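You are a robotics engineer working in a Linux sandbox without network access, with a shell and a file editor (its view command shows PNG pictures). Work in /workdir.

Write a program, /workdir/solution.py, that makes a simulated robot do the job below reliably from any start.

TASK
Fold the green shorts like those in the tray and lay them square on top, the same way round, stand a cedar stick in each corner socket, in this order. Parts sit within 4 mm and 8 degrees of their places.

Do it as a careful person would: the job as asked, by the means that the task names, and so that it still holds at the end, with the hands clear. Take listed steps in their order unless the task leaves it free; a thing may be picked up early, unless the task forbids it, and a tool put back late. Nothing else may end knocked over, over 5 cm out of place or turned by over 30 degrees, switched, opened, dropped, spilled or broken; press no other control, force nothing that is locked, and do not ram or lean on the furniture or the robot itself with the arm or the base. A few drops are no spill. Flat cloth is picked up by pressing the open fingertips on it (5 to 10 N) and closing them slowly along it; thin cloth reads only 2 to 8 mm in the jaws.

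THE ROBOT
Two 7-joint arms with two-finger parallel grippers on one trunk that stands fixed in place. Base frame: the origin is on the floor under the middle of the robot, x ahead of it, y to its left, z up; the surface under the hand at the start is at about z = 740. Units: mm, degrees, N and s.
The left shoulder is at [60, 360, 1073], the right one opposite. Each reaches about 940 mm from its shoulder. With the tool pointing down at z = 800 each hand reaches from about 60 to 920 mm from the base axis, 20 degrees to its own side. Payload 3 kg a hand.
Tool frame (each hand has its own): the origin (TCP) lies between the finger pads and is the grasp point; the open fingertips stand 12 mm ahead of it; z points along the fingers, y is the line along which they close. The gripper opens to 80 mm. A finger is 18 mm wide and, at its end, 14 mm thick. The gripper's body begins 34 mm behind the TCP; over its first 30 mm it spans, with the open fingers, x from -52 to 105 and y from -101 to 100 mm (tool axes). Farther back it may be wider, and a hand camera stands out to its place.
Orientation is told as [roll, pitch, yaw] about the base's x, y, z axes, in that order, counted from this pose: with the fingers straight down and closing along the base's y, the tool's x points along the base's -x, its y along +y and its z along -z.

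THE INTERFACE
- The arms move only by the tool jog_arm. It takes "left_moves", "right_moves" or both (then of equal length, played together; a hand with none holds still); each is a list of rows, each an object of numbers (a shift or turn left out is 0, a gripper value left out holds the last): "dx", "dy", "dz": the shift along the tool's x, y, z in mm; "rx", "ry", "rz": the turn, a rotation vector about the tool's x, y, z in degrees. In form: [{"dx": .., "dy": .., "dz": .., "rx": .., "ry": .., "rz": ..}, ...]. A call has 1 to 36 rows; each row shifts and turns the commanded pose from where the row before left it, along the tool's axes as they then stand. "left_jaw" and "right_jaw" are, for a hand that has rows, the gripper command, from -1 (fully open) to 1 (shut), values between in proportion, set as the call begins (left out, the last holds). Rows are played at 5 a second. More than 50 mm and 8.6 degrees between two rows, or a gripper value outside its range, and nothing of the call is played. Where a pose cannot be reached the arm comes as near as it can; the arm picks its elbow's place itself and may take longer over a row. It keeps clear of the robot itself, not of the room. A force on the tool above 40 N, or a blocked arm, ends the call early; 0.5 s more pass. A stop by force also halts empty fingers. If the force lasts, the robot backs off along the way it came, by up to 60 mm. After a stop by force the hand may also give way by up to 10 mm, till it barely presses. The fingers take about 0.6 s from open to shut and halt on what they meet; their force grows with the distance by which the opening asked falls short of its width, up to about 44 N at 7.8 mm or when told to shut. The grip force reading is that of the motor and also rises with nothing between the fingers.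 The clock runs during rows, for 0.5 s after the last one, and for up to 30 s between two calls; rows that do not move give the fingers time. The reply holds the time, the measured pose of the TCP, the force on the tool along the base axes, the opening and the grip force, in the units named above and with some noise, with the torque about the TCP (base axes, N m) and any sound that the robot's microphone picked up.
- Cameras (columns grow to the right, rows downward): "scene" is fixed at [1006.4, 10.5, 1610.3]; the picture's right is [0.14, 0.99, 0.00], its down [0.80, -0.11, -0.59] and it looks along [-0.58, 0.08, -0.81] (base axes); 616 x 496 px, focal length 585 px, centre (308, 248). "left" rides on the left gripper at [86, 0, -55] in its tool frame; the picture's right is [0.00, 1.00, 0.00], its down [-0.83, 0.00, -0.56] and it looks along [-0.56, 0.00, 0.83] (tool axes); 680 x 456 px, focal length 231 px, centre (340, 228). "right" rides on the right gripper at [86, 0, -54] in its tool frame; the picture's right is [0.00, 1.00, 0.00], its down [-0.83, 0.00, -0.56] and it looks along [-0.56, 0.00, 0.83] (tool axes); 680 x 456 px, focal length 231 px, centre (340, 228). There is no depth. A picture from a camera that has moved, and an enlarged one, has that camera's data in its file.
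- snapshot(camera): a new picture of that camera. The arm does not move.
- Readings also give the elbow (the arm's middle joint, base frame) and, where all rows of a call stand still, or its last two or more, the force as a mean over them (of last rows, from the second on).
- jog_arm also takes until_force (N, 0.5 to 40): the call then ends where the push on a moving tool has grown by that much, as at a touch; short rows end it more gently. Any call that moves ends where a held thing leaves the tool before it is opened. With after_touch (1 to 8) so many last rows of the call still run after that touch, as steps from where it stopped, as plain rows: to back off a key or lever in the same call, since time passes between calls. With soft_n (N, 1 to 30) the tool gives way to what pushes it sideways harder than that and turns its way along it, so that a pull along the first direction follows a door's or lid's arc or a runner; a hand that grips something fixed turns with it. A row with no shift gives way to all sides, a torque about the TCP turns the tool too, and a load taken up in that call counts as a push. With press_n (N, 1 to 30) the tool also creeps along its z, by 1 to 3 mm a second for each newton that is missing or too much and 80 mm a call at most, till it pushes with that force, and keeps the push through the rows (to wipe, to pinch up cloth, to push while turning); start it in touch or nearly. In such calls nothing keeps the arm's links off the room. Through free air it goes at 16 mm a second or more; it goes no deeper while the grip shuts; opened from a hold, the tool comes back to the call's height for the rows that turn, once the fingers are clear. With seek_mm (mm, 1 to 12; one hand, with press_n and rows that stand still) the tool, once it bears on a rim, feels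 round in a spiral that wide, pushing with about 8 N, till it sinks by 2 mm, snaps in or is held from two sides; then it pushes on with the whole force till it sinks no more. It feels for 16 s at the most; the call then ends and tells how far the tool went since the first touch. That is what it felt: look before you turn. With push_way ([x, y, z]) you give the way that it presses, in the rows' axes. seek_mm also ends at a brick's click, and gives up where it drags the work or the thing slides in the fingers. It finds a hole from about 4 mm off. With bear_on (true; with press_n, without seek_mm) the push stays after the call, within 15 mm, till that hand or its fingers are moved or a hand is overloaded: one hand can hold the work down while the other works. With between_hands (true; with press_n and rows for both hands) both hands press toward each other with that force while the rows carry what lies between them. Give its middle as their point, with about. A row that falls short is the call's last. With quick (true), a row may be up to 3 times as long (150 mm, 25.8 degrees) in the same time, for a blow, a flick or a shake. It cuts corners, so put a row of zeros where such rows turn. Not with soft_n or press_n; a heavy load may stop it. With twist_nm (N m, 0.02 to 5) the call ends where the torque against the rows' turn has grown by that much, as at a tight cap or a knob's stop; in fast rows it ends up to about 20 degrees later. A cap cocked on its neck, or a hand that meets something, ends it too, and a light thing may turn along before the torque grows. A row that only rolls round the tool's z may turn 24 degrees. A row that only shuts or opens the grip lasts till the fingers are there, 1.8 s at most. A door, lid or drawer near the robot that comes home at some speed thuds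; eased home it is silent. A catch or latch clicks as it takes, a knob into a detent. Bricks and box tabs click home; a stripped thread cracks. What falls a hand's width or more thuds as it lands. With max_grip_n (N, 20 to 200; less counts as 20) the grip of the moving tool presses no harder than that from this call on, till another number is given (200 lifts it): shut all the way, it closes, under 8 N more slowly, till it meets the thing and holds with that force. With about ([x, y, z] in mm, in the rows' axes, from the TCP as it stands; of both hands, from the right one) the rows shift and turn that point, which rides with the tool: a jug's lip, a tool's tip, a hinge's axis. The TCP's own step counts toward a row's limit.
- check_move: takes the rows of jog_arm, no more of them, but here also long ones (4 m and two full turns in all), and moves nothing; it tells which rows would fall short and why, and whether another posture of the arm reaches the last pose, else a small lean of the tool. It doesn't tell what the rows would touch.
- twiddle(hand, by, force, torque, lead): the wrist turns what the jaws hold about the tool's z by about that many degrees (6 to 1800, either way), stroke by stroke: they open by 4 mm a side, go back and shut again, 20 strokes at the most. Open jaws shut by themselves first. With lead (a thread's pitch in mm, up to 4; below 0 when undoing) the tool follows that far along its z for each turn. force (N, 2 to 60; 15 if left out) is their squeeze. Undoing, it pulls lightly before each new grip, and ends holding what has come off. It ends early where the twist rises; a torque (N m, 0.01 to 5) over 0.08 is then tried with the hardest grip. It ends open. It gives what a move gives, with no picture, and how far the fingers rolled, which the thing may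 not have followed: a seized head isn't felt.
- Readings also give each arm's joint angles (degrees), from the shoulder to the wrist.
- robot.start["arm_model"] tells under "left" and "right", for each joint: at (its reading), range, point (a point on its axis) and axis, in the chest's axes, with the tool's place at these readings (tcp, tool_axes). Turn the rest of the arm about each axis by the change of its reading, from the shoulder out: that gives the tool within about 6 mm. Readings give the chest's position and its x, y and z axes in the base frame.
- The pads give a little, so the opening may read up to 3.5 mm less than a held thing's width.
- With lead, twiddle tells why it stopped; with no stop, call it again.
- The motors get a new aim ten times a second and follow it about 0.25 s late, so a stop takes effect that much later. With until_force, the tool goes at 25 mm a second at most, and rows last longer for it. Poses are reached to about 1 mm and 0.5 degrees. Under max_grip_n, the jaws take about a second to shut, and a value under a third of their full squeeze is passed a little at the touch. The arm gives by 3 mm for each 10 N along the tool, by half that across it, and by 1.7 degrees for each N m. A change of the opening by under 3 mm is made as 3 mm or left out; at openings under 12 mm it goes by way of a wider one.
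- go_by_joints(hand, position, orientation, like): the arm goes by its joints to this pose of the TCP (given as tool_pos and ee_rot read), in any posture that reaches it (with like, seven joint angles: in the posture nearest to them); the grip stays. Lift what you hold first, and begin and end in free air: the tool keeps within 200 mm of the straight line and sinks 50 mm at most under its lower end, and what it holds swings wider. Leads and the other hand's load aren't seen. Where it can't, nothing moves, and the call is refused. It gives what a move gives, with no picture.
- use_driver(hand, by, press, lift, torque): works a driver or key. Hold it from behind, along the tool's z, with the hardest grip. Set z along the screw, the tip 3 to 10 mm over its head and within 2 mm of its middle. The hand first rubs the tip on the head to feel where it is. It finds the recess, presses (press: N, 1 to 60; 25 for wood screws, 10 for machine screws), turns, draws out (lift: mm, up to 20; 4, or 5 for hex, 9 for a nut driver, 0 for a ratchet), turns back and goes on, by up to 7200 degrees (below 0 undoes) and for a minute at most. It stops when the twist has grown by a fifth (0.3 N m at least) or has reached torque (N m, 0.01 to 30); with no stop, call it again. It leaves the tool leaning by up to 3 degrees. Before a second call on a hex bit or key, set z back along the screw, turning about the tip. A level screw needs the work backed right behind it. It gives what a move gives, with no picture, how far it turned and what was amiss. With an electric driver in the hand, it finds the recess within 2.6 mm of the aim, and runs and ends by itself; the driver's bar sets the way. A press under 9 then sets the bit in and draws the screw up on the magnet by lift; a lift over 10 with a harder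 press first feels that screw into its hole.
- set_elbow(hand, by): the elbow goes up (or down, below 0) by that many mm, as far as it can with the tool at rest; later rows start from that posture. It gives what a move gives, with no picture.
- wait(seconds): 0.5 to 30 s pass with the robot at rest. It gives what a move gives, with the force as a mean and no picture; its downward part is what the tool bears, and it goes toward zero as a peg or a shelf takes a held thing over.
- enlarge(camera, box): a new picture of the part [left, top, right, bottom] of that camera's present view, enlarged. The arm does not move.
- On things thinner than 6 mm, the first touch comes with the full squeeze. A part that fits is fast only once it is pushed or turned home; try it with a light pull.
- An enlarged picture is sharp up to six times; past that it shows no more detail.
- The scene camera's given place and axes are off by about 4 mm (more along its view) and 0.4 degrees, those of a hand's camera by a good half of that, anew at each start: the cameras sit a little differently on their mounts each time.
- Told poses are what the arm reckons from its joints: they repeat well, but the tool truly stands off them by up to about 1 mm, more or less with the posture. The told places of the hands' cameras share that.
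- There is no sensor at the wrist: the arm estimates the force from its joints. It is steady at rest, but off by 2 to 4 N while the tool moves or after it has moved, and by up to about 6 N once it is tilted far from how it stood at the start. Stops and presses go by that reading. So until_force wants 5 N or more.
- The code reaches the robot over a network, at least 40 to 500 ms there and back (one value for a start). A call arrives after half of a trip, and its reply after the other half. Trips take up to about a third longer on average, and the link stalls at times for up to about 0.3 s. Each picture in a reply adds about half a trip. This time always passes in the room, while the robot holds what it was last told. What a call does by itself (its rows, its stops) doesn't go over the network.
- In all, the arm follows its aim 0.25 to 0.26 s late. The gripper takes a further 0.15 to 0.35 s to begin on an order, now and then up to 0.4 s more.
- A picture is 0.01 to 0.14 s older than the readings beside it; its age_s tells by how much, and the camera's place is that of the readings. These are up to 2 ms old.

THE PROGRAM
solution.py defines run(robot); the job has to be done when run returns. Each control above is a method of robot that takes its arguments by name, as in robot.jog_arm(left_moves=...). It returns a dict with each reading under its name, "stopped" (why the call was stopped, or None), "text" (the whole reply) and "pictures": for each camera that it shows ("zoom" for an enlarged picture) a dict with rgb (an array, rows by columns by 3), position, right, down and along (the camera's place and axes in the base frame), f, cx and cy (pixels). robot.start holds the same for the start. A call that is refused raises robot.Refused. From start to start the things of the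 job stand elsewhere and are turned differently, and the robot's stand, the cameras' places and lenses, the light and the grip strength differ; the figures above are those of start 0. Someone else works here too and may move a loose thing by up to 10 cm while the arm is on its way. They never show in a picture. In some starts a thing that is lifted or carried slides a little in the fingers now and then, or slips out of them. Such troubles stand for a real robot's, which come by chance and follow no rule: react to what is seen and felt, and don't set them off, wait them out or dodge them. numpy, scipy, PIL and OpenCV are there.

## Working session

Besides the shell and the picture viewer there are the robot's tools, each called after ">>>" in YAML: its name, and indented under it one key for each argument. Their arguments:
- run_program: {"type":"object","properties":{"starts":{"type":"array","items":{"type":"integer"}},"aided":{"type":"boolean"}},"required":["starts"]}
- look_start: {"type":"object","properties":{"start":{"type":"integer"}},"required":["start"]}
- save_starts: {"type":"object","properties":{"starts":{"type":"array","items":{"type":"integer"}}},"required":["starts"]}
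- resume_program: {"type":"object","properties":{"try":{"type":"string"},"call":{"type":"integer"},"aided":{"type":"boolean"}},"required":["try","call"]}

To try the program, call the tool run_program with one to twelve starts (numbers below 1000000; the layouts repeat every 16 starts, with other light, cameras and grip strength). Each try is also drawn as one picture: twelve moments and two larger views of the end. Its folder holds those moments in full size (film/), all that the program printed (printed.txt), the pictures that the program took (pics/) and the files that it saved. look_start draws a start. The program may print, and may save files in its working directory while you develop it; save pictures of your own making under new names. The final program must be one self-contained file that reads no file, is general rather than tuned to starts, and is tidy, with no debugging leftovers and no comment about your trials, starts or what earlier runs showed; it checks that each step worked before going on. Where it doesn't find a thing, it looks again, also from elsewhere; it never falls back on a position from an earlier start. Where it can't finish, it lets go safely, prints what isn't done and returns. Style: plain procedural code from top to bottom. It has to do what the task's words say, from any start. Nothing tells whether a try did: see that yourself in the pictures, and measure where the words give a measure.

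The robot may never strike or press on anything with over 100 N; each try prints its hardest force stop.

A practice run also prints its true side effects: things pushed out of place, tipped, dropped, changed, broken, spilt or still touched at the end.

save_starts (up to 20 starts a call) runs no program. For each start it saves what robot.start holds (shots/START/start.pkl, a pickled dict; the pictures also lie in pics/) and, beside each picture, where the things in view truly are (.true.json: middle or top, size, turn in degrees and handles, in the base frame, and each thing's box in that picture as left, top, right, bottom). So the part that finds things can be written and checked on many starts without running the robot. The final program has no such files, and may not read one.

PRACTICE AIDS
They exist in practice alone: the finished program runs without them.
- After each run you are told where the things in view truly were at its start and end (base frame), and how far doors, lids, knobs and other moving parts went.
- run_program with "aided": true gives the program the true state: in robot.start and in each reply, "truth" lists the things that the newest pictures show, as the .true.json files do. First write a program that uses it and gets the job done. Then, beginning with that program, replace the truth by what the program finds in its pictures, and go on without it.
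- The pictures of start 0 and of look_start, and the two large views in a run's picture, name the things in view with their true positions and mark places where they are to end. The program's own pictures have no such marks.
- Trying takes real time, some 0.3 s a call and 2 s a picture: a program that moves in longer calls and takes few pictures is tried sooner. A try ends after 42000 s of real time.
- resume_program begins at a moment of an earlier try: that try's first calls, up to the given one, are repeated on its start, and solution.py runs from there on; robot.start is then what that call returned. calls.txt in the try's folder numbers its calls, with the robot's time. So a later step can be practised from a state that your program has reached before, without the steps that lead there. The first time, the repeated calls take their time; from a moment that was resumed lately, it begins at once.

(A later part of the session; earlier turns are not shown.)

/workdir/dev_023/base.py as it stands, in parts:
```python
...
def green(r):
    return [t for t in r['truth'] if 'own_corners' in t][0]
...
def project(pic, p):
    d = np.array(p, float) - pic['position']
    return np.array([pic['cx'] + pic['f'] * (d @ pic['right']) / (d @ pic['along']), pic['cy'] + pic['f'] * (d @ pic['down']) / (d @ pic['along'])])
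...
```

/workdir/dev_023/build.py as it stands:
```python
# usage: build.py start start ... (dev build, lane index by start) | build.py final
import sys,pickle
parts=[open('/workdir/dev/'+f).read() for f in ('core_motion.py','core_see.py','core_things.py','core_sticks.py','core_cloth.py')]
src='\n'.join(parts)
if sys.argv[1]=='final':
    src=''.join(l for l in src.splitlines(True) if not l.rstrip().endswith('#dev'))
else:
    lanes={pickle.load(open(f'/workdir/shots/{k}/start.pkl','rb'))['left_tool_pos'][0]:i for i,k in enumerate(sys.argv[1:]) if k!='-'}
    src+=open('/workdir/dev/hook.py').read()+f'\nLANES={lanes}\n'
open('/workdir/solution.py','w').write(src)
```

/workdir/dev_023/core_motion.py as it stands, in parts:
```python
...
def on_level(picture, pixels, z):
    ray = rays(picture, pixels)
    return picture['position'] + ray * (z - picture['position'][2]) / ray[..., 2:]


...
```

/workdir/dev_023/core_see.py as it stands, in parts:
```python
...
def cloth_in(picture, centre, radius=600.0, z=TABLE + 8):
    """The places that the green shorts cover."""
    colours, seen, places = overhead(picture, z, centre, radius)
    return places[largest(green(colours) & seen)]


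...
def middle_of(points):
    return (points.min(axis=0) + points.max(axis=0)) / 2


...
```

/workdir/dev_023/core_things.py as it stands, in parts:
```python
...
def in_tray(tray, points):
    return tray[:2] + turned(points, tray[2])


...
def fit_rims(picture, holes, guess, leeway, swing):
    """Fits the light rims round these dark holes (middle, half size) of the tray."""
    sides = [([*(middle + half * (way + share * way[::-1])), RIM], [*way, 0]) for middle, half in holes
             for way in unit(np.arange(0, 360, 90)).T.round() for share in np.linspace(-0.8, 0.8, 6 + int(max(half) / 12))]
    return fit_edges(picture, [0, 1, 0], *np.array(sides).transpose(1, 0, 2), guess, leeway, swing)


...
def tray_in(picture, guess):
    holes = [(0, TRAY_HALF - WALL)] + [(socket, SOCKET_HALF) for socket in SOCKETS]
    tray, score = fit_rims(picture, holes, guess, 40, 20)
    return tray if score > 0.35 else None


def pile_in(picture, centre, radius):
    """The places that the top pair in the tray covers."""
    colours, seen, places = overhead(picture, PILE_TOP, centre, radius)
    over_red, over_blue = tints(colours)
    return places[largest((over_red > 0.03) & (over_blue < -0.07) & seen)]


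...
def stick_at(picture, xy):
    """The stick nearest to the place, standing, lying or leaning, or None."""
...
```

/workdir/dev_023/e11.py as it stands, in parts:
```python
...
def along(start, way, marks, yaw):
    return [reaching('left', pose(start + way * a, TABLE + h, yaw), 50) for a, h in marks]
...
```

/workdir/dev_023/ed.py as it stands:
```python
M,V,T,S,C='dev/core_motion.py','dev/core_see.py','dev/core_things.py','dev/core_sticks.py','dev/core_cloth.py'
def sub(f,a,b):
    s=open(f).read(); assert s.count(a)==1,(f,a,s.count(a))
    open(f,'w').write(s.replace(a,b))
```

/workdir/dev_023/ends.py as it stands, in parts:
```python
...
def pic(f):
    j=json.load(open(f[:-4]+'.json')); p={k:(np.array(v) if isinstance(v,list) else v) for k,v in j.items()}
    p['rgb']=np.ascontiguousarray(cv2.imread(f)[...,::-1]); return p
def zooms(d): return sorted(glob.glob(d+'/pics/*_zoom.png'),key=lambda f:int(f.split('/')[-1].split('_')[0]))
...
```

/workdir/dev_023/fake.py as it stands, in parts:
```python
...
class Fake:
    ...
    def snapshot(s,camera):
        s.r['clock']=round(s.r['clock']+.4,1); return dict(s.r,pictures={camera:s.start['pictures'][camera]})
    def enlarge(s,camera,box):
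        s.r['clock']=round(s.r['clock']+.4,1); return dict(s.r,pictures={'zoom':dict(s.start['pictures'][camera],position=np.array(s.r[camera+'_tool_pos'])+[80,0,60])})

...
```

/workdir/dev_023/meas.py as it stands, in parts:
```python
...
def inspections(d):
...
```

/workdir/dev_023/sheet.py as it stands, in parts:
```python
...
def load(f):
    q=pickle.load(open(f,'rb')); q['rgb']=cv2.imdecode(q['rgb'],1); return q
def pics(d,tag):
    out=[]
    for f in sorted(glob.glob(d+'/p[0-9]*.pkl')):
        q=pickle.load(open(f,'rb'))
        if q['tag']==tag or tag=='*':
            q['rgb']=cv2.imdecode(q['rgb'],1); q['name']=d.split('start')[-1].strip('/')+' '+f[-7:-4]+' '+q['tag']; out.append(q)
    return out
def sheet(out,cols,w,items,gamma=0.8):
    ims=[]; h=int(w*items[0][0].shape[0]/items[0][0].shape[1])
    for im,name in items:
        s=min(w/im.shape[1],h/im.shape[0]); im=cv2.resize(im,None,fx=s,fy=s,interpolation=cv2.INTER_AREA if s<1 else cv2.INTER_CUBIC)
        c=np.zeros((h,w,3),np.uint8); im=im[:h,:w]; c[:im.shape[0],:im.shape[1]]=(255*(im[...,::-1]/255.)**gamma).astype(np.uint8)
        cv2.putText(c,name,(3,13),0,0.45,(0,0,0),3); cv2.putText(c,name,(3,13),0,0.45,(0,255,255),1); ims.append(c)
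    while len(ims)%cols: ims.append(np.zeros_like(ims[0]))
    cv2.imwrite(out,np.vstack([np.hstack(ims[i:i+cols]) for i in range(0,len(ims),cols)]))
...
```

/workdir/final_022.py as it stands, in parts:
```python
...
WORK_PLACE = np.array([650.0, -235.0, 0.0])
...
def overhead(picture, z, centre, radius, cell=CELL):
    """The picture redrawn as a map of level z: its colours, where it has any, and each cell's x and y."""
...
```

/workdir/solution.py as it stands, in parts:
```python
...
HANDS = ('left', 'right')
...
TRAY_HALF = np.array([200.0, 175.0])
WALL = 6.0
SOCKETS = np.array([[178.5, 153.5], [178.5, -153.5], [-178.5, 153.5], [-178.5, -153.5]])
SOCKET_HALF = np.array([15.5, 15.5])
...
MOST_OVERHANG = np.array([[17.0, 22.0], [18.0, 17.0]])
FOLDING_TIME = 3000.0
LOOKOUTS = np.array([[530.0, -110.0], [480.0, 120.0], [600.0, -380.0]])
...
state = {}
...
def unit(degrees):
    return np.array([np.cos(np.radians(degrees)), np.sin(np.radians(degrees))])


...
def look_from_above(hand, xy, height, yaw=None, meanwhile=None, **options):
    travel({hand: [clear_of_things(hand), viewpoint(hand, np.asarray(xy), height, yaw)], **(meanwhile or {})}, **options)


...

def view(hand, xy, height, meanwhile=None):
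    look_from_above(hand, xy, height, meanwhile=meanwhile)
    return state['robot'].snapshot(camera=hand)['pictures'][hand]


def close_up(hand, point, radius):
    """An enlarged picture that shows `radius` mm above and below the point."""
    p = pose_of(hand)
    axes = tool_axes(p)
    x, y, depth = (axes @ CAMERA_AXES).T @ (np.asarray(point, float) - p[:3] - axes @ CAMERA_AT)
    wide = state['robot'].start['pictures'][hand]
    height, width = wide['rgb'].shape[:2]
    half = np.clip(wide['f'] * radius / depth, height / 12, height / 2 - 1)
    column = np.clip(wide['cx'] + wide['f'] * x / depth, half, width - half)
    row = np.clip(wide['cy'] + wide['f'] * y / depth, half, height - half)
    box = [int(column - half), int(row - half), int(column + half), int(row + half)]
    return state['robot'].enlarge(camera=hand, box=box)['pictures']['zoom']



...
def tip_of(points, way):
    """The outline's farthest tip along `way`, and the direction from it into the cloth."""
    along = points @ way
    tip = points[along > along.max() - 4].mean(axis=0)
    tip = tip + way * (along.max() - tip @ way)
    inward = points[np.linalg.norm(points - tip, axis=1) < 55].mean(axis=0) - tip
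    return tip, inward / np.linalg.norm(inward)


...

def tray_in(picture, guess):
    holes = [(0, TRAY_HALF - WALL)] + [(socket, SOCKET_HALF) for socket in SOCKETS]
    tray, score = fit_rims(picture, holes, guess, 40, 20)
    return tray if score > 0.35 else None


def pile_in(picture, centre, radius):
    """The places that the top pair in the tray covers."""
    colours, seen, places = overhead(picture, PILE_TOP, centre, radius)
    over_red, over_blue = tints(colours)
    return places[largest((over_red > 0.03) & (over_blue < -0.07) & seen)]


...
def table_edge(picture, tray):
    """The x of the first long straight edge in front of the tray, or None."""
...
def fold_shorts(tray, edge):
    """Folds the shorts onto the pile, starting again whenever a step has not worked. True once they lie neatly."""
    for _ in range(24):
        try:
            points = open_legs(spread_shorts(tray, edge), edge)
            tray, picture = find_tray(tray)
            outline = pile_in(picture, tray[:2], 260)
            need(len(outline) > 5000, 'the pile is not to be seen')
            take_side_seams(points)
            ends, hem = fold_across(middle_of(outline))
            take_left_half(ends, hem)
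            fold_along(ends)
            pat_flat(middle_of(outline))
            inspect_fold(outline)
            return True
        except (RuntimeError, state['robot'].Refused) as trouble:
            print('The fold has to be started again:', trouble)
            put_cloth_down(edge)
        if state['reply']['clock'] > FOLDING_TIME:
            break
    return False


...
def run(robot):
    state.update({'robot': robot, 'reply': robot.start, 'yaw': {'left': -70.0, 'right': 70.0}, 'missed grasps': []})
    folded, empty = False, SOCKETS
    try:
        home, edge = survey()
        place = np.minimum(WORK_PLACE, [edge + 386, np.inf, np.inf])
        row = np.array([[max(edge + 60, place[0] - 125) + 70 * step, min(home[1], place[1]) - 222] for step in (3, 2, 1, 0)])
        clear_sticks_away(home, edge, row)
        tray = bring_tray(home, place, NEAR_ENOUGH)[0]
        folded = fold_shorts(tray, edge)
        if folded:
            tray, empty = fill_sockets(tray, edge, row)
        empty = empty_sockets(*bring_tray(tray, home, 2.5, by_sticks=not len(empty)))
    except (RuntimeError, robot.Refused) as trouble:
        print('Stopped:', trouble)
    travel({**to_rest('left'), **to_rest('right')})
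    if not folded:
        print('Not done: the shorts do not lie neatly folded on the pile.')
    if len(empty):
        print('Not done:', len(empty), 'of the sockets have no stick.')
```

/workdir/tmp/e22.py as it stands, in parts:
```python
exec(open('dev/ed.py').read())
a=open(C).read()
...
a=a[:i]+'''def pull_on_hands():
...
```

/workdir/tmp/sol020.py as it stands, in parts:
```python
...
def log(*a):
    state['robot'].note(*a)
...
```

View /workdir/tmp/a.png

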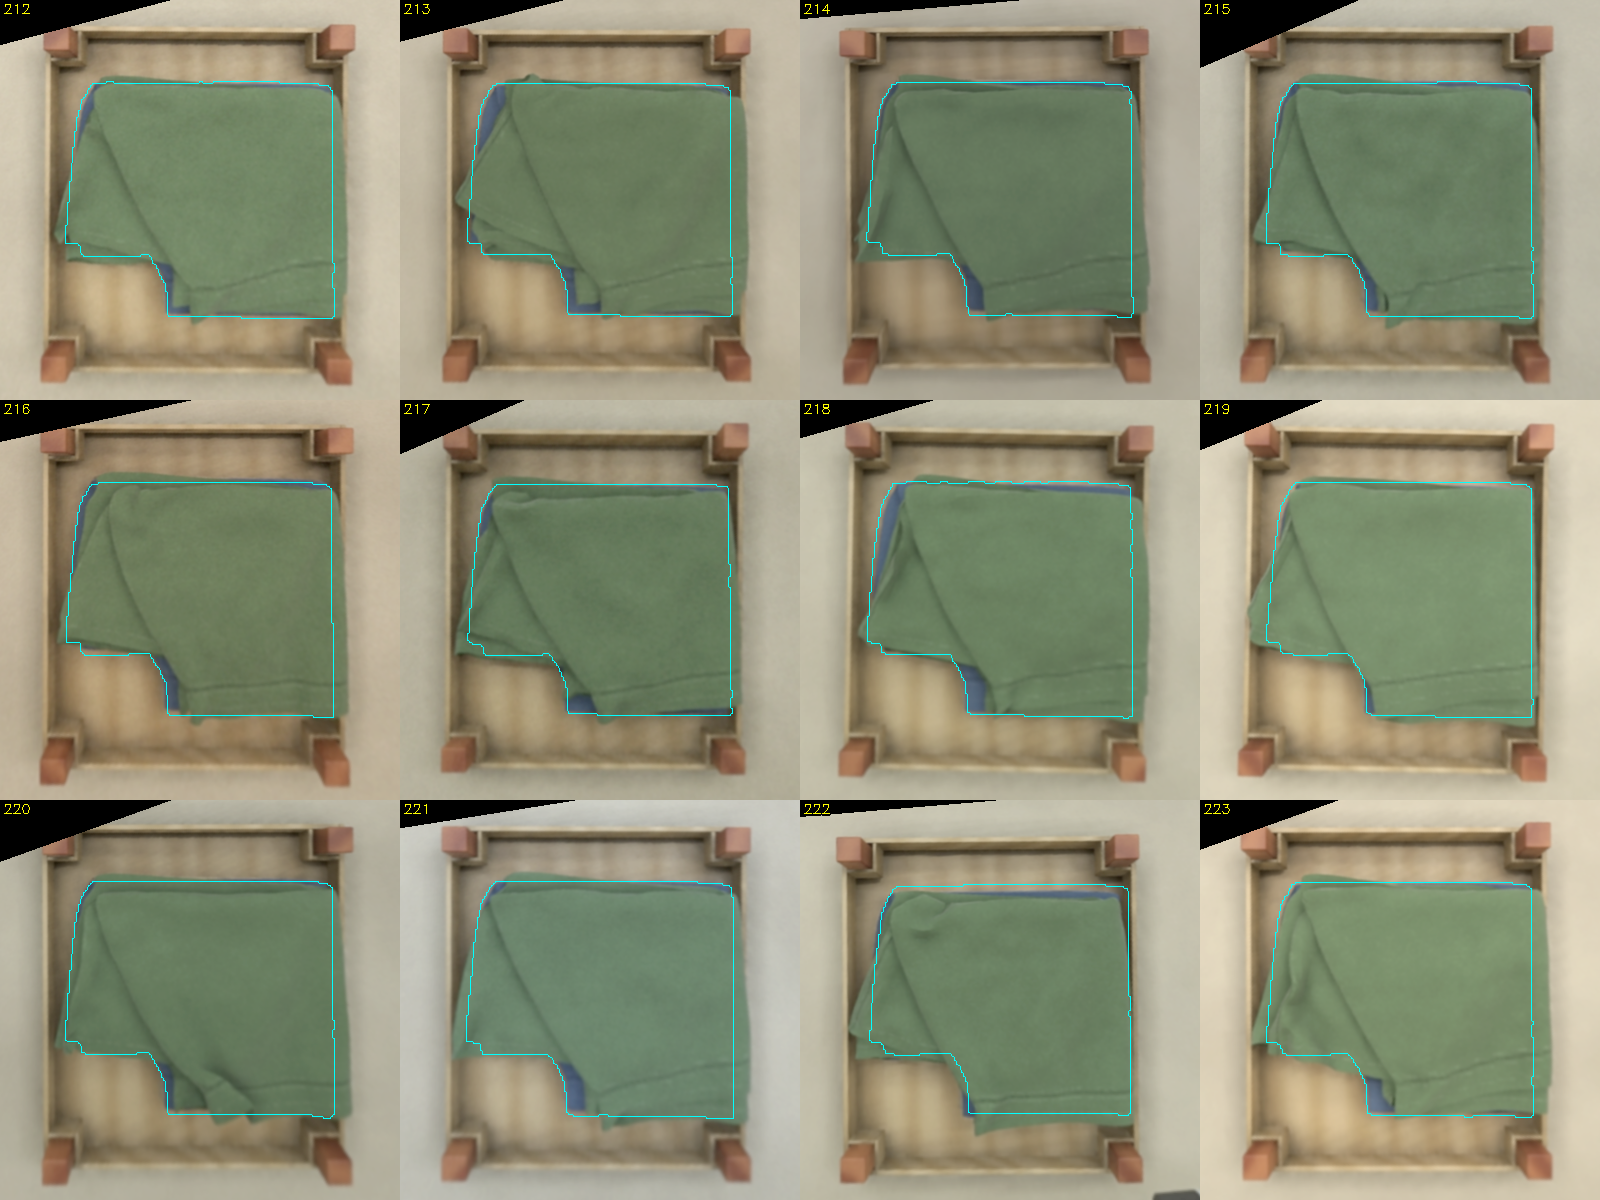

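View /workdir/tmp/b.png

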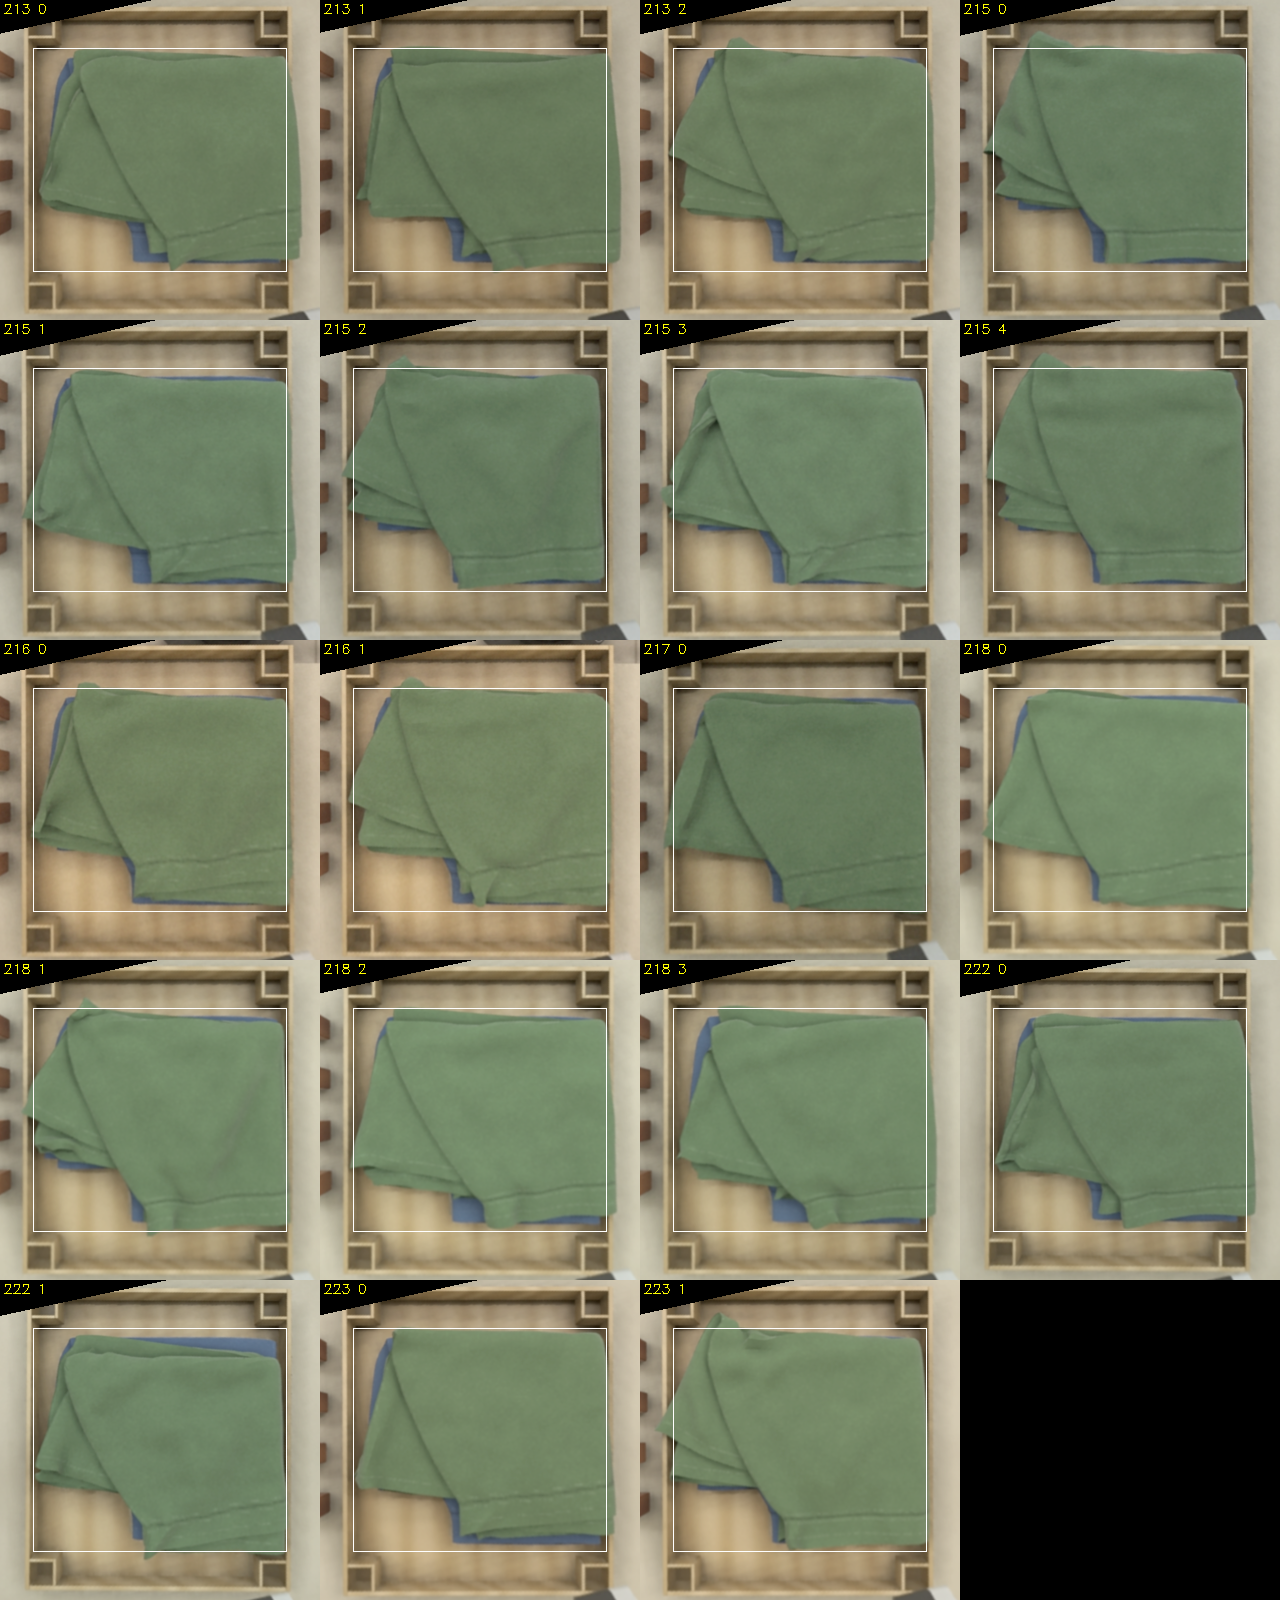

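```bash
cd /workdir && python - <<'E'
import sys; sys.path.insert(0,'/workdir/dev')
from ends import *
z=zooms('/workdir/runs/023_start222')
for f in z[:1]+z[-7:]:
    p=pic(f); c=s.on_level(p,np.array([340,228.]),776); print(f[-12:],p['position'],np.round(s.tray_in(p,np.array([*c[:2],0.])),1))
for d in sorted(glob.glob('/workdir/runs/02[23]*')):
    n=0
    for f in zooms(d)[::-1]:
        if abs(json.load(open(f[:-4]+'.json'))['position'][2]-1210)>4: break
        n+=1
    print(d[-3:],n-2,end='; ')
E
```

```text
005_zoom.png [ 644.8 -304.8 1206.6] [ 6.952e+02 -2.999e+02  1.000e-01]Traceback (most recent call last):
  File "<stdin>", line 5, in <module>
    return _wrapfunc(a, 'round', decimals=decimals, out=out)
    return _wrapit(obj, method, *args, **kwds)
    result = getattr(arr, method)(*args, **kwds)
TypeError: unsupported operand type(s) for *: 'NoneType' and 'float'
```

```bash
cd /workdir && cat > tmp/k12.py <<'E'
import sys; sys.path.insert(0,'/workdir/dev')
from ends import *
np.set_printoptions(suppress=True)
holes=[(0,s.TRAY_HALF-s.WALL)]+[(k,s.SOCKET_HALF) for k in s.SOCKETS]
def tr(f):
    p=pic(f); c=s.on_level(p,np.array([340,228.]),776)[:2]
    P=max(s.pile_in(p,c,300),s.cloth_in(p,c,300,780),key=len) if 1 else 0
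    if len(s.pile_in(p,c,300))>10000: P=s.pile_in(p,c,300)
    return s.fit_rims(p,holes,np.array([*s.middle_of(P),0.]),25,3)[0]
for d in sys.argv[1:]:
    z=zooms(d); n=0
    for f in z[::-1]:
        if abs(json.load(open(f[:-4]+'.json'))['position'][2]-1210)>6: break
        n+=1
    h=tr(z[0]); print(d[-3:],h.round(1),*[(tr(f)-h).round(1).tolist() for f in z[-n+2:]])
E
python tmp/k12.py runs/023* runs/022*
```

```text
212 [ 687.6 -200.7   -0. ] [-0.8, -3.2, -0.4] [-0.2, -1.7, -0.6] [-0.4, 1.0, -0.4]
213 [ 686.4 -195.1   -0. ] [-2.5, 2.0, -0.5] [-0.1, 4.2, -0.6] [1.2, 1.6, -0.1]
214 [ 782.3 -300.6    0.1] [-1.7, 0.9, 0.2] [-1.0, 0.8, 0.3]
215 [ 682.3 -100.9    0. ] [0.7, -4.5, -0.7] [-0.1, 0.4, -0.3]
216 [ 783.7 -200.     0.1] [0.0, -1.3, -0.4] [-2.1, -1.1, -0.3]
217 [ 536.5 -151.1    0.1] [0.9, -2.1, 0.1] [-0.3, -0.6, -0.2]
218 [ 633.8 -197.9   -0.2] [1.8, -1.7, -0.9] [0.4, 0.6, -0.7] [0.3, 0.9, -0.8] [0.7, 1.6, -0.9]
219 [ 586.1 -150.9   -0.3] [3.1, -4.3, -0.8] [0.6, -0.8, -0.8] [0.3, 0.6, -0.8] [0.5, 0.4, -0.8]
220 [ 783.8 -100.4    0.1] [-0.3, -1.6, 0.2] [-0.3, -0.7, 0.1]
221 [ 734.2 -251.7   -0.3] [-0.9, 1.1, 0.1]
222 [ 695.2 -299.9    0.1] [-9.9, -2.4, 1.0] [-3.0, -5.6, 0.2] [-1.2, -6.4, 0.3]
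223 [ 632.8 -151.2   -0. ] [-0.4, -7.0, -1.1] [-0.5, 3.0, -0.1] [-0.6, 3.2, -0.1] [-0.4, 1.6, 0.1]
200 [ 787.4 -202.1   -0.2] [0.2, -1.7, 0.2] [0.8, -0.6, 0.2]
201 [ 534.2 -150.9    0.1] [1.1, -6.2, -1.2] [0.0, 0.4, -0.5] [-0.2, 0.7, -0.5] [-0.5, 0.6, -0.4]
202 [ 637.5 -200.     0.1] [1.1, -3.5, -0.7] [0.8, 1.2, -0.2]
203 [ 584.8 -149.1    0. ] [0.8, -3.1, -0.7] [-0.1, -0.6, -0.8] [-0.0, -0.4, -0.7] [-0.3, 0.9, -0.4]
204 [ 787.2 -100.1    0.1] [-0.3, -1.3, -0.0]
205 [ 735.9 -250.     0.2] [-0.5, 1.4, 0.3] [-0.8, 1.3, 0.4] [-0.1, 0.4, 0.4]
206 [ 688.7 -301.4    0.2] [0.8, 2.7, 0.7] [-0.2, -0.7, 0.4]
207 [ 634.1 -151.1    0.1] [1.7, -5.2, -0.4] [0.6, -0.2, -0.5] [0.7, -0.4, -0.4]
208 [ 734.6 -151.2   -0.3] [-1.3, -3.6, -0.5] [-0.0, -1.2, -0.8] [0.9, 2.6, -0.2] [0.7, 2.4, -0.2]
209 [ 736.4 -150.5   -0.1] [0.1, -3.1, -0.3] [0.6, -1.1, -0.5] [0.7, 0.3, -0.6] [0.4, 0.4, -0.6]
210 [ 736.8 -251.2    0.1] [-0.8, 0.2, 0.2]
211 [ 735.6 -299.8   -0.3] [-2.7, 2.6, -0.0] [-1.1, 1.1, 0.4] [-0.8, 0.9, 0.4] [-0.5, 0.3, 0.5]
```

```bash
cd /workdir && python - <<'E'
import sys; sys.argv=sys.argv[:1]
exec(open('tmp/k12.py').read())
z=zooms('runs/023_start222'); items=[]
for f in z[:1]+z[4:8]+z[-7:]:
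    p=pic(f)
    if p['position'][2]>1150:
        t=tr(f); print(f[-12:],p['position'],round(p['f']),p['age_s'],t.round(1))
        im=p['rgb'].copy()
        for m,h in holes:
            q=s.project(p,np.c_[s.in_tray(t,m+h*np.array([[1,1],[1,-1],[-1,-1],[-1,1]])),[776]*4]); cv2.polylines(im,[q.astype(np.int32)],True,(0,0,255),1)
        items.append((im,f[-12:]))
sheet('tmp/a.png',2,680,[items[0],items[-1]])
for k in (222,221,220):
    j=json.load(open(sorted(glob.glob(f'runs/023_start{k}/pics/*right.json'))[0])); print(j)
E
```

```text
005_zoom.png [ 644.8 -304.8 1206.6] 335 0.103 [ 695.2 -299.9    0.1]
068_zoom.png [ 647.  -312.9 1208.6] 336 0.134 [ 687.9 -300.5    0.1]
080_zoom.png [ 619.4 -243.2 1208.6] 335 0.122 [ 653.1 -242.1   -0.2]
165_zoom.png [ 620.6 -240.8 1208.6] 335 0.105 [ 652.3 -242.9   -0.2]
591_zoom.png [ 629.1 -243.6 1208.1] 335 0.125 [ 660.9 -235.7   -0.4]
593_zoom.png [ 629.2 -242.9 1208.3] 335 0.112 [ 660.8 -235.4   -0.4]
602_zoom.png [ 647.2 -309.7 1207.7] 336 0.113 [ 685.3 -302.3    1. ]
612_zoom.png [ 647.7 -310.9 1208.7] 337 0.107 [ 692.2 -305.5    0.2]
621_zoom.png [ 646.2 -311.6 1207.4] 335 0.128 [ 694.  -306.3    0.4]
{'position': [510.9, -347.6, 1055.2], 'right': [-0.0004, 1.0, 0.0001], 'down': [0.8265, 0.0004, 0.563], 'along': [0.563, 0.0004, -0.8265], 'f': 230.7, 'cx': 340.0, 'cy': 228.0, 'age_s': 0.133}
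{'position': [437.2, -254.7, 1121.8], 'right': [0.0017, 1.0, 0.0], 'down': [0.8267, -0.0015, 0.5628], 'along': [0.5628, -0.001, -0.8267], 'f': 230.7, 'cx': 340.0, 'cy': 228.0, 'age_s': 0.044}
{'position': [543.3, -170.3, 1057.0], 'right': [0.0001, 1.0, 0.0001], 'down': [0.8274, -0.0001, 0.5616], 'along': [0.5616, 0.0, -0.8274], 'f': 230.7, 'cx': 340.0, 'cy': 228.0, 'age_s': 0.053}
```

View /workdir/tmp/a.png

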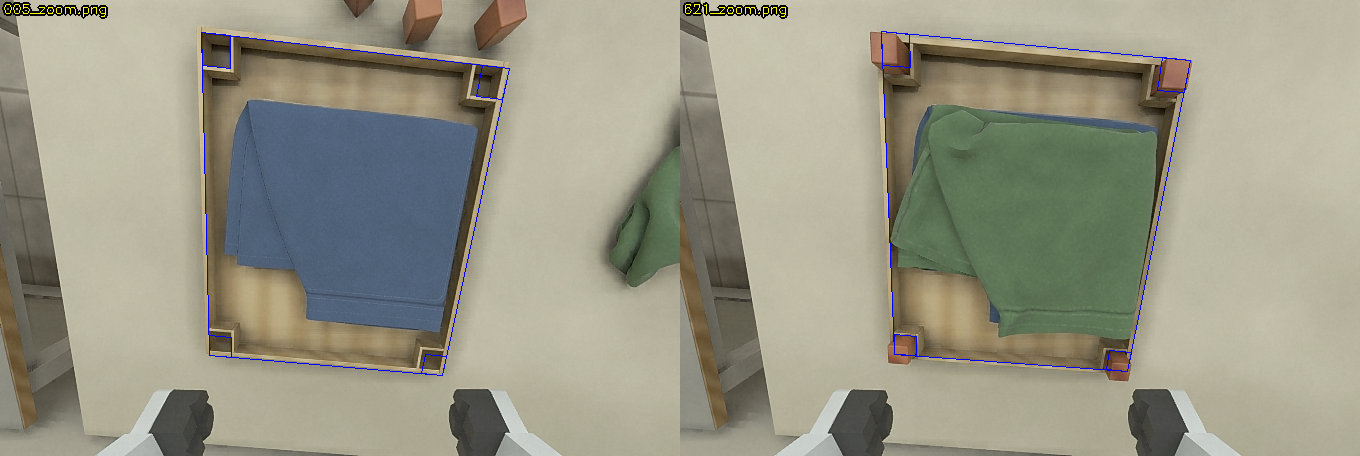

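```bash
cd /workdir && cat > tmp/k13.py <<'E'
import sys; sys.path.insert(0,'/workdir/dev')
from ends import *
from sheet import load
import pickle
from multiprocessing import Pool
np.set_printoptions(suppress=True)
I=pickle.load(open('tmp/stickidx.pkl','rb'))
holes=[(0,s.TRAY_HALF-s.WALL)]+[(k,s.SOCKET_HALF) for k in s.SOCKETS]
sh=lambda p,a:{**p,'position':p['position']+a*p['along']}
def cal(p,t):
    A=np.arange(-16,17,2.); sc=[s.fit_rims(sh(p,a),holes,t,10,1)[1] for a in A]; return A[np.argmax(sc)],max(sc),sc[8]
def job(d):
    ft=[load(f) for f,t,n in I if f.startswith(d+'/') and t=='find_tray'][:4]
    T=lambda p:np.array([*[t for t in p['truth'] if t['name']=='storage tray'][0]['centre'][:2],0.])
    cs=[cal(p,T(p)) for p in ft[::2]]; a=cs[0][0]
    e=[[s.fit_rims(sh(p,b),holes,T(p),12,1)[0][:2]-T(p)[:2] for p in ft] for b in (0,a)]
    es=[[],[]]
    for p in [load(f) for f,t,n in I if f.startswith(d+'/') and t=='look_at_stick'][:3]:
        t=min([t for t in p['truth'] if t['name']=='cedar stick'],key=lambda t:np.linalg.norm(s.project(p,t['centre'])-[340,228])); c=np.array(t['centre'])
        for j,b in enumerate((0,a)): es[j].append((s.stick_at(sh(p,b),c[:2])[0]-c)[:2])
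    return d,cs,np.array(e),np.array(es)
if __name__=='__main__':
    R=Pool(2).map(job,sorted(glob.glob('runs/019*')+glob.glob('runs/02[01]*')))
    print([(r[0].split('start')[1],*[int(c[0]) for c in r[1]]) for r in R])
    for j in (0,1):
        e=np.vstack([r[2][j] for r in R]); es=np.vstack([r[3][j] for r in R]); print(e.mean(0).round(1),e.std(0).round(2),np.abs(e).max(0).round(1),'stick',es.mean(0).round(1),es.std(0).round(2))
    z=zooms('runs/023_start222'); p=pic(z[0]); c=cal(p,np.array([690,-300,0.])); print(c)
    for f in (z[0],z[5],z[-1]): print(s.fit_rims(sh(pic(f),c[0]),holes,np.array([690,-300,0.]),12,1)[0].round(1))
E
time python tmp/k13.py
```

```text
[('1', 0, 0), ('10', 2, 2), ('12', -2, -4), ('13', -2, -2), ('14', 2, 2), ('24', 0, 0), ('25', -2, -2), ('27', 4, 4), ('3', 4, 4), ('5', 0, 0), ('6', 0, 0), ('9', -4, -6), ('64', 0, -2), ('66', 2, 2), ('67', 2, 2), ('68', 0, -2), ('70', 0, 0), ('71', -4, -4), ('72', -2, 0), ('73', -2, -2), ('75', -2, -2), ('76', 0, 0), ('78', -6, -4), ('79', 0, 0), ('104', 0, 2), ('81', 4, 4), ('84', 0, 0), ('85', 4, 4), ('86', -6, -6), ('88', -8, -6), ('89', 0, 0), ('90', 4, 4), ('92', -2, -2), ('93', 0, 0), ('94', -2, -2), ('99', 0, 0)]
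[ 0.4 -1. ] [2.04 1.7 ] [4.4 4.3] stick [ 0.6 -0.8] [1.48 1.56]
[ 0.1 -1. ] [2.   1.68] [3.7 4. ] stick [ 0.5 -0.8] [1.46 1.56]
(np.float64(-8.0), np.float64(0.9374987586339267), np.float64(0.41383285621279114))
[ 689.6 -303.5    0.2]
[ 689.9 -303.8    0.2]
[ 696.1 -309.6    0.5]
real	2m51.703s
user	4m34.136s
sys	0m31.655s
```

```bash
cd /workdir && cat > tmp/k14.py <<'E'
import sys,glob,re; sys.path.insert(0,'dev'); sys.path.insert(0,'.')
from sheet import pics,sheet
import final_022 as s, numpy as np
items=[]
for d in sorted(glob.glob('runs/02[01]*')):
    ft=pics(d,'find_tray'); fa=pics(d,'fold_along'); fc=pics(d,'fold_across'); L=open(d+'/log.txt').read().split('\n')
    N=lambda p:int(p['name'].split()[1])
    for p in pics(d,'inspect_fold'):
        b=[f for f in ft if N(f)<N(p)][-1]; a=[f for f in fa if N(f)<N(p)][-2:]; c0=[f for f in fc if N(f)<N(p)][-1]
        B=s.pile_in(b,s.WORK_PLACE[:2],300); c=s.middle_of(B); P=s.cloth_in(p,c,260,790)-c
        out=-139-P[:,0].min()
        G=lambda q:np.array([t for t in q['truth'] if 'own_corners' in t][0]['own_corners'])
        k=int(np.argmax(G(c0)[:2,1]))
        ws=[re.search(r' w([\d.]+)',l).group(1) for l in L if l[:1].isdigit() and N(c0)<int(l.split()[0])<N(a[0]) and 'pinch_take_left' in l and '| L' in l]
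        try: print(p['name'][:7],'%3d'%out,'hem',*[(G(q)[k]-[*c,778]).round().astype(int).tolist() for q in (c0,*a,p)],'w',ws[-1],len(ws))
        except Exception as e: pass
        if out>8: items+=[(s.overhead(c0,750,c+[0,300],250,1.2)[0],p['name'][:7])]+[(s.overhead(q,795,c,220,1.2)[0],q['name']) for q in (*a,p)]
sheet('tmp/a.png',4,330,items[:16])
E
rm tmp/a.png; python tmp/k14.py | sort -k3 -n
```

```text
89 319  -11 hem [65, 397, -30] [52, -112, 7] [51, -120, 12] [52, -120, 11] w 3.2 5
64 334   -7 hem [51, 481, -24] [49, -129, 15] [33, -156, 14] [34, -155, 13] w 4.0 5
84 231   -7 hem [47, 440, -35] [60, -115, 6] [61, -133, 15] [62, -132, 15] w 2.2 5
99 169   -7 hem [47, 479, -22] [66, -139, 4] [62, -153, 25] [63, -154, 19] w 3.5 5
68 376   -5 hem [38, 459, -32] [58, -131, 13] [54, -127, 33] [55, -126, 32] w 4.0 5
85 290   -5 hem [40, 469, -24] [67, -131, 13] [46, -164, 23] [47, -164, 23] w 4.0 5
86 218   -5 hem [26, 427, -13] [67, -138, 27] [47, -144, 31] [49, -146, 28] w 3.4 5
94 604   -5 hem [46, 483, -21] [63, -129, 21] [21, -162, 29] [22, -163, 26] w 4.8 5
66 240   -3 hem [42, 465, -23] [46, -129, 9] [44, -132, 18] [44, -132, 18] w 4.6 5
73 239   -3 hem [53, 482, -20] [41, -130, 15] [25, -155, 18] [25, -155, 18] w 7.0 5
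78 172   -3 hem [58, 473, -22] [53, -129, 12] [49, -144, 19] [49, -144, 19] w 4.1 5
85 425   -3 hem [24, 486, -25] [68, -124, 8] [52, -162, 35] [52, -154, 38] w 3.6 5
104 179  -1 hem [43, 470, -24] [56, -132, 7] [39, -144, 24] [41, -144, 22] w 3.0 5
68 476   -1 hem [61, 469, -20] [48, -125, 21] [22, -158, 14] [22, -158, 14] w 4.0 5
75 173   -1 hem [22, 461, -14] [50, -129, 22] [37, -135, 30] [39, -136, 27] w 3.0 5
92 221   -1 hem [57, 470, -23] [57, -138, 15] [42, -156, 17] [43, -156, 15] w 3.6 5
93 259   -1 hem [55, 466, -23] [61, -138, 19] [60, -147, 24] [62, -146, 24] w 2.4 5
71 160    1 hem [58, 477, -24] [46, -128, 15] [38, -141, 26] [39, -141, 26] w 8.6 5
76 159    1 hem [39, 473, -19] [51, -134, 23] [29, -171, 3] [29, -171, 2] w 2.4 5
76 258    1 hem [51, 502, -20] [41, -130, 15] [15, -168, 0] [15, -168, 1] w 2.7 5
79 164    1 hem [66, 459, -22] [66, -131, 4] [83, -143, 17] [84, -142, 14] w 3.5 5
81 163    1 hem [40, 479, -18] [70, -126, 13] [52, -150, 38] [53, -150, 37] w 3.5 5
85 168    1 hem [57, 470, -21] [57, -145, 6] [58, -153, 24] [58, -153, 23] w 2.7 5
88 242    1 hem [43, 470, -22] [52, -134, 24] [21, -158, 27] [21, -160, 24] w 3.9 5
89 481    1 hem [28, 444, -24] [52, -127, 17] [42, -143, 23] [42, -142, 23] w 7.3 10
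78 297    3 hem [28, 503, -28] [53, -126, 17] [47, -142, 23] [47, -142, 23] w 2.0 5
90 223    3 hem [16, 462, -16] [54, -134, 18] [23, -170, 6] [22, -171, 5] w 4.4 5
67 197    5 hem [51, 458, -18] [61, -137, 13] [59, -143, 30] [61, -142, 27] w 2.3 5
67 296    7 hem [42, 478, -20] [33, -128, 17] [16, -145, 13] [14, -145, 9] w 3.1 5
70 210    7 hem [55, 470, -24] [64, -127, 2] [65, -129, 20] [66, -129, 17] w 2.3 5
64 185   17 hem [48, 466, -24] [19, -130, 15] [0, -152, 13] [-18, -167, -1] w 2.9 5
78 398   17 hem [55, 473, -30] [26, -118, 18] [-11, -161, 8] [-9, -160, 6] w 2.4 5
94 181   21 hem [42, 467, -11] [46, -134, 11] [9, -175, 5] [0, -171, 0] w 2.6 5
```

View /workdir/tmp/a.png

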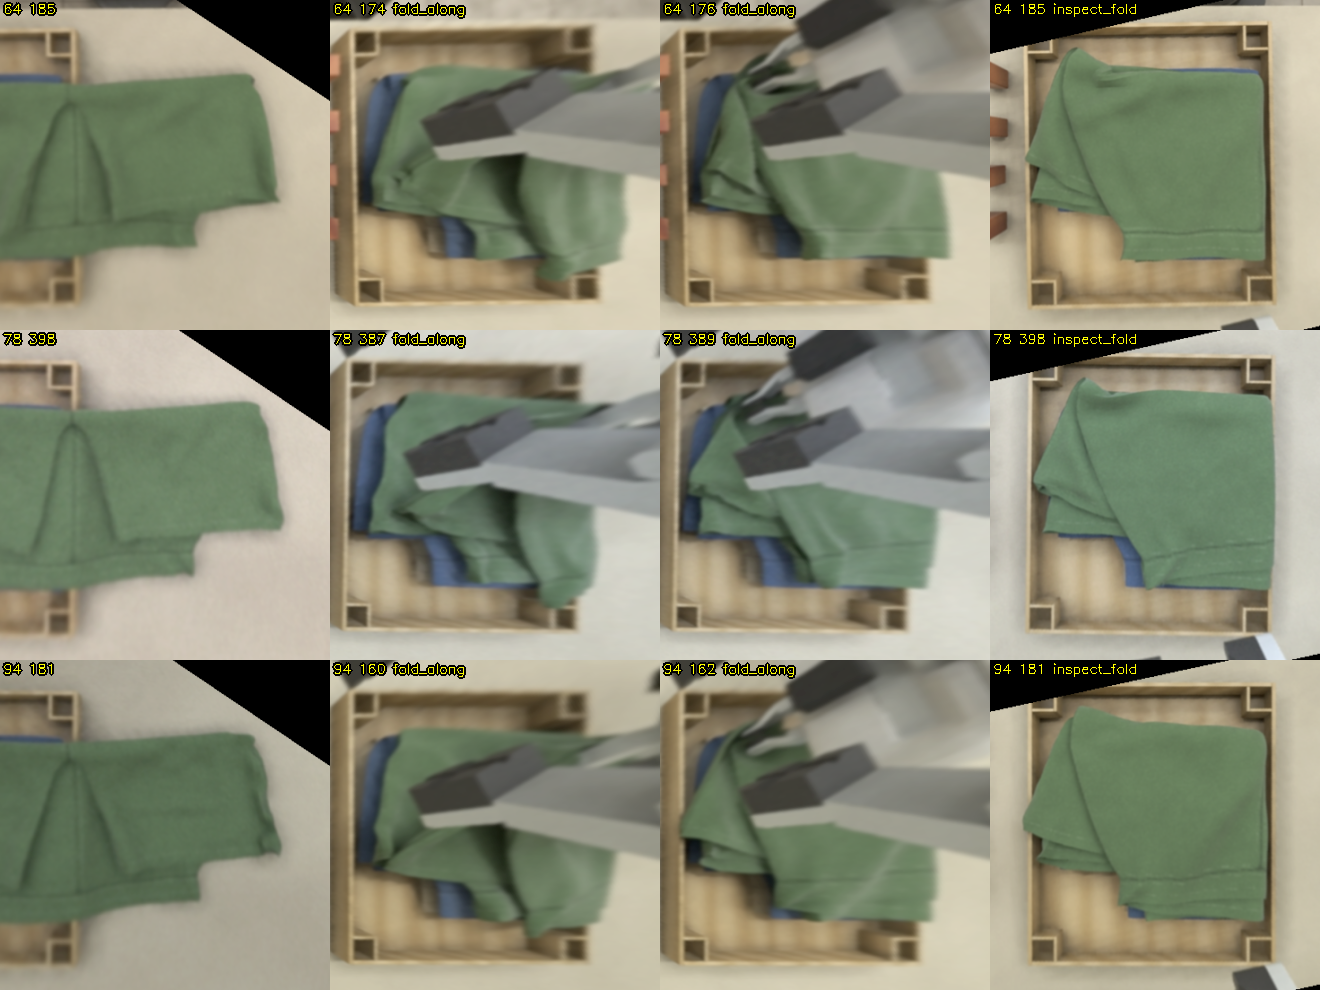

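```bash
cd /workdir && python - <<'E'
exec(open('dev/ed.py').read())
sub(M,'''def view(hand, xy, height, meanwhile=None):
    look_from_above(hand, xy, height, meanwhile=meanwhile)
    return state['robot'].snapshot(camera=hand)['pictures'][hand]
''','''def moved_ahead(picture, by):
    return {**picture, 'position': picture['position'] + by * np.asarray(picture['along'])}


def view(hand, xy, height, meanwhile=None):
    look_from_above(hand, xy, height, meanwhile=meanwhile)
    return moved_ahead(state['robot'].snapshot(camera=hand)['pictures'][hand], state['camera ahead'][hand])
''')
sub(M,"return state['robot'].enlarge(camera=hand, box=box)['pictures']['zoom']","return moved_ahead(state['robot'].enlarge(camera=hand, box=box)['pictures']['zoom'], state['camera ahead'][hand])")
sub(T,'''def tray_in(picture, guess):
    holes = [(0, TRAY_HALF - WALL)] + [(socket, SOCKET_HALF) for socket in SOCKETS]
    tray, score = fit_rims(picture, holes, guess, 40, 20)
    return tray if score > 0.35 else None
''','''def tray_in(picture, guess):
    """The tray's place, or None. Its size also sets right the right camera's place along its view, for this picture and later ones."""
    holes = [(0, TRAY_HALF - WALL)] + [(socket, SOCKET_HALF) for socket in SOCKETS]
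    rough = fit_rims(picture, holes, guess, 40, 20)[0]
    fits = [(*fit_rims(moved_ahead(picture, by), holes, rough, 16, 2), by) for by in range(-16, 17, 2)]
    tray, score, by = max(fits, key=lambda fit: fit[1])
    if score < 0.4:
        return None
    picture.update(moved_ahead(picture, by))
    state['camera ahead']['right'] += by
    return tray
''')
sub(C,'''    state.update({'robot': robot, 'reply': robot.start, 'yaw': {'left': -70.0, 'right': 70.0}, 'missed grasps': []})''',
'''    state.update({'robot': robot, 'reply': robot.start, 'yaw': {'left': -70.0, 'right': 70.0},
                  'camera ahead': dict.fromkeys(HANDS, 0.0), 'missed grasps': []})''')
sub(V,'''    tip = points[along > along.max() - 4].mean(axis=0)
''','''    nearby = np.linalg.norm(points - points[np.argmax(along)], axis=1) < 50
    tip = points[nearby & (along > along.max() - 4)].mean(axis=0)
''')
sub(M,'FOLDING_TIME = 3000.0','FOLDING_TIME = 3600.0')
sub(C,'for _ in range(24):\n        try:','for _ in range(30):\n        try:')
E
python dev/build.py final; cat > tmp/k15.py <<'E'
import sys,time; sys.path.insert(0,'/workdir/dev')
from meas import *
from sheet import load,pics
import solution as S, pickle
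from multiprocessing import Pool
np.set_printoptions(suppress=True,linewidth=160)
I=pickle.load(open('tmp/stickidx.pkl','rb'))
def job(d):
    out=[]
    for extra in (0,-9,9):
        S.state['camera ahead']={'right':extra}
        w=S.moved_ahead([load(f) for f,t,n in I if f.startswith(d+'/') and t=='survey'][0],extra)
        t0=time.process_time(); t=S.tray_in(w,np.array([*S.middle_of(S.pile_in(w,S.LOOKOUTS[0],600)),0.])); dt=time.process_time()-t0
        a=S.state['camera ahead']['right']; e=S.table_edge(w,t)
        p=S.moved_ahead(load([f for f,t,n in I if f.startswith(d+'/') and t=='find_tray'][0]),a); t=S.tray_in(p,t)
        c=[t for t in p['truth'] if t['name']=='storage tray'][0]['centre']
        out.append([a,S.state['camera ahead']['right'],t[0]-c[0],t[1]-c[1],t[2],e-c[0],dt])
    return out
if __name__=='__main__':
    R=np.array(Pool(2).map(job,sorted(glob.glob('runs/021*')))); print(R.min((0,1)).round(1),R.max((0,1)).round(1),np.ptp(R,axis=1).max(0).round(1))
    D=[]
    for d in sorted(glob.glob('runs/02[01]*')):
        for tag,ways in (('spread_shorts',(152,208,180)),('take_first_corner',(258,)),('take_second_corner',(255,)),('fold_across',(140,55))):
            for p in pics(d,tag):
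                P=s.cloth_in(p,np.array([620,250.]))
                for w in ways:
                    if len(P)>1000: D.append((w,np.linalg.norm(s.tip_of(P,s.unit(w))[0]-S.tip_of(P,s.unit(w))[0])))
    D=np.array(D)
    for w in np.unique(D[:,0]): print(w,(D[:,0]==w).sum(),np.sort(D[D[:,0]==w,1])[-6:].round())
E
time python tmp/k15.py 2>&1 | tail -12
```

```text
[  -9.    -8.    -2.6   -3.9   -0.2 -325.9    4.7] [   5.     5.     2.9    1.9    0.2 -318.7    7.6] [2.  1.  0.4 0.3 0.  2.  2.4]
55.0 43 [0. 0. 0. 0. 0. 0.]
140.0 43 [0. 0. 0. 0. 0. 0.]
152.0 76 [ 1.  2.  4. 11. 24. 38.]
180.0 76 [ 45.  51.  53.  75.  97. 123.]
208.0 76 [ 7.  9. 13. 15. 21. 78.]
255.0 74 [ 0.  1.  5. 14. 22. 38.]
258.0 64 [ 0.  0.  0.  0.  0. 35.]
real	4m19.298s
user	6m37.252s
sys	1m8.518s
```

```bash
cd /workdir && cat > tmp/k16.py <<'E'
import sys; sys.path.insert(0,'/workdir/dev')
from meas import *
from scipy import ndimage
R=[]
for d in sorted(glob.glob('runs/02[23]*')):
    I=inspections(d)
    for k,(p,B,f) in enumerate(I):
        c=s.middle_of(B); col,_,pl=s.overhead(p,795,c,150); x,y=np.moveaxis(pl-c,-1,0)
        inner=ndimage.binary_erosion(s.green(col),iterations=4,border_value=1)
        g=np.abs(ndimage.gaussian_filter(np.log(col[...,1]+4.0),1.2,order=(0,1)))
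        band=(x>65)&(y>35)&(y<135)&inner
        R.append(((g[band]>0.02).sum(),d[-3:]+' %d'%k+('ok' if k==len(I)-1 else ''),s.overhead(p,795,c+[80,60],100,0.7)[0]))
R.sort(key=lambda r:-r[0]); print([r[0].item() for r in R])
sheet('tmp/a.png',6,220,[(r[2],r[1]+' %d'%r[0]) for r in R[:12]],0.7)
E
rm -f tmp/a.png; python tmp/k16.py
```

```text
[204, 96, 51, 45, 39, 29, 19, 13, 13, 11, 10, 8, 7, 7, 7, 7, 7, 6, 6, 5, 5, 5, 5, 5, 5, 5, 4, 4, 4, 4, 4, 4, 4, 3, 3, 3, 2, 2, 2, 2, 1, 1, 0, 0, 0, 0, 0, 0, 0, 0, 0]
```

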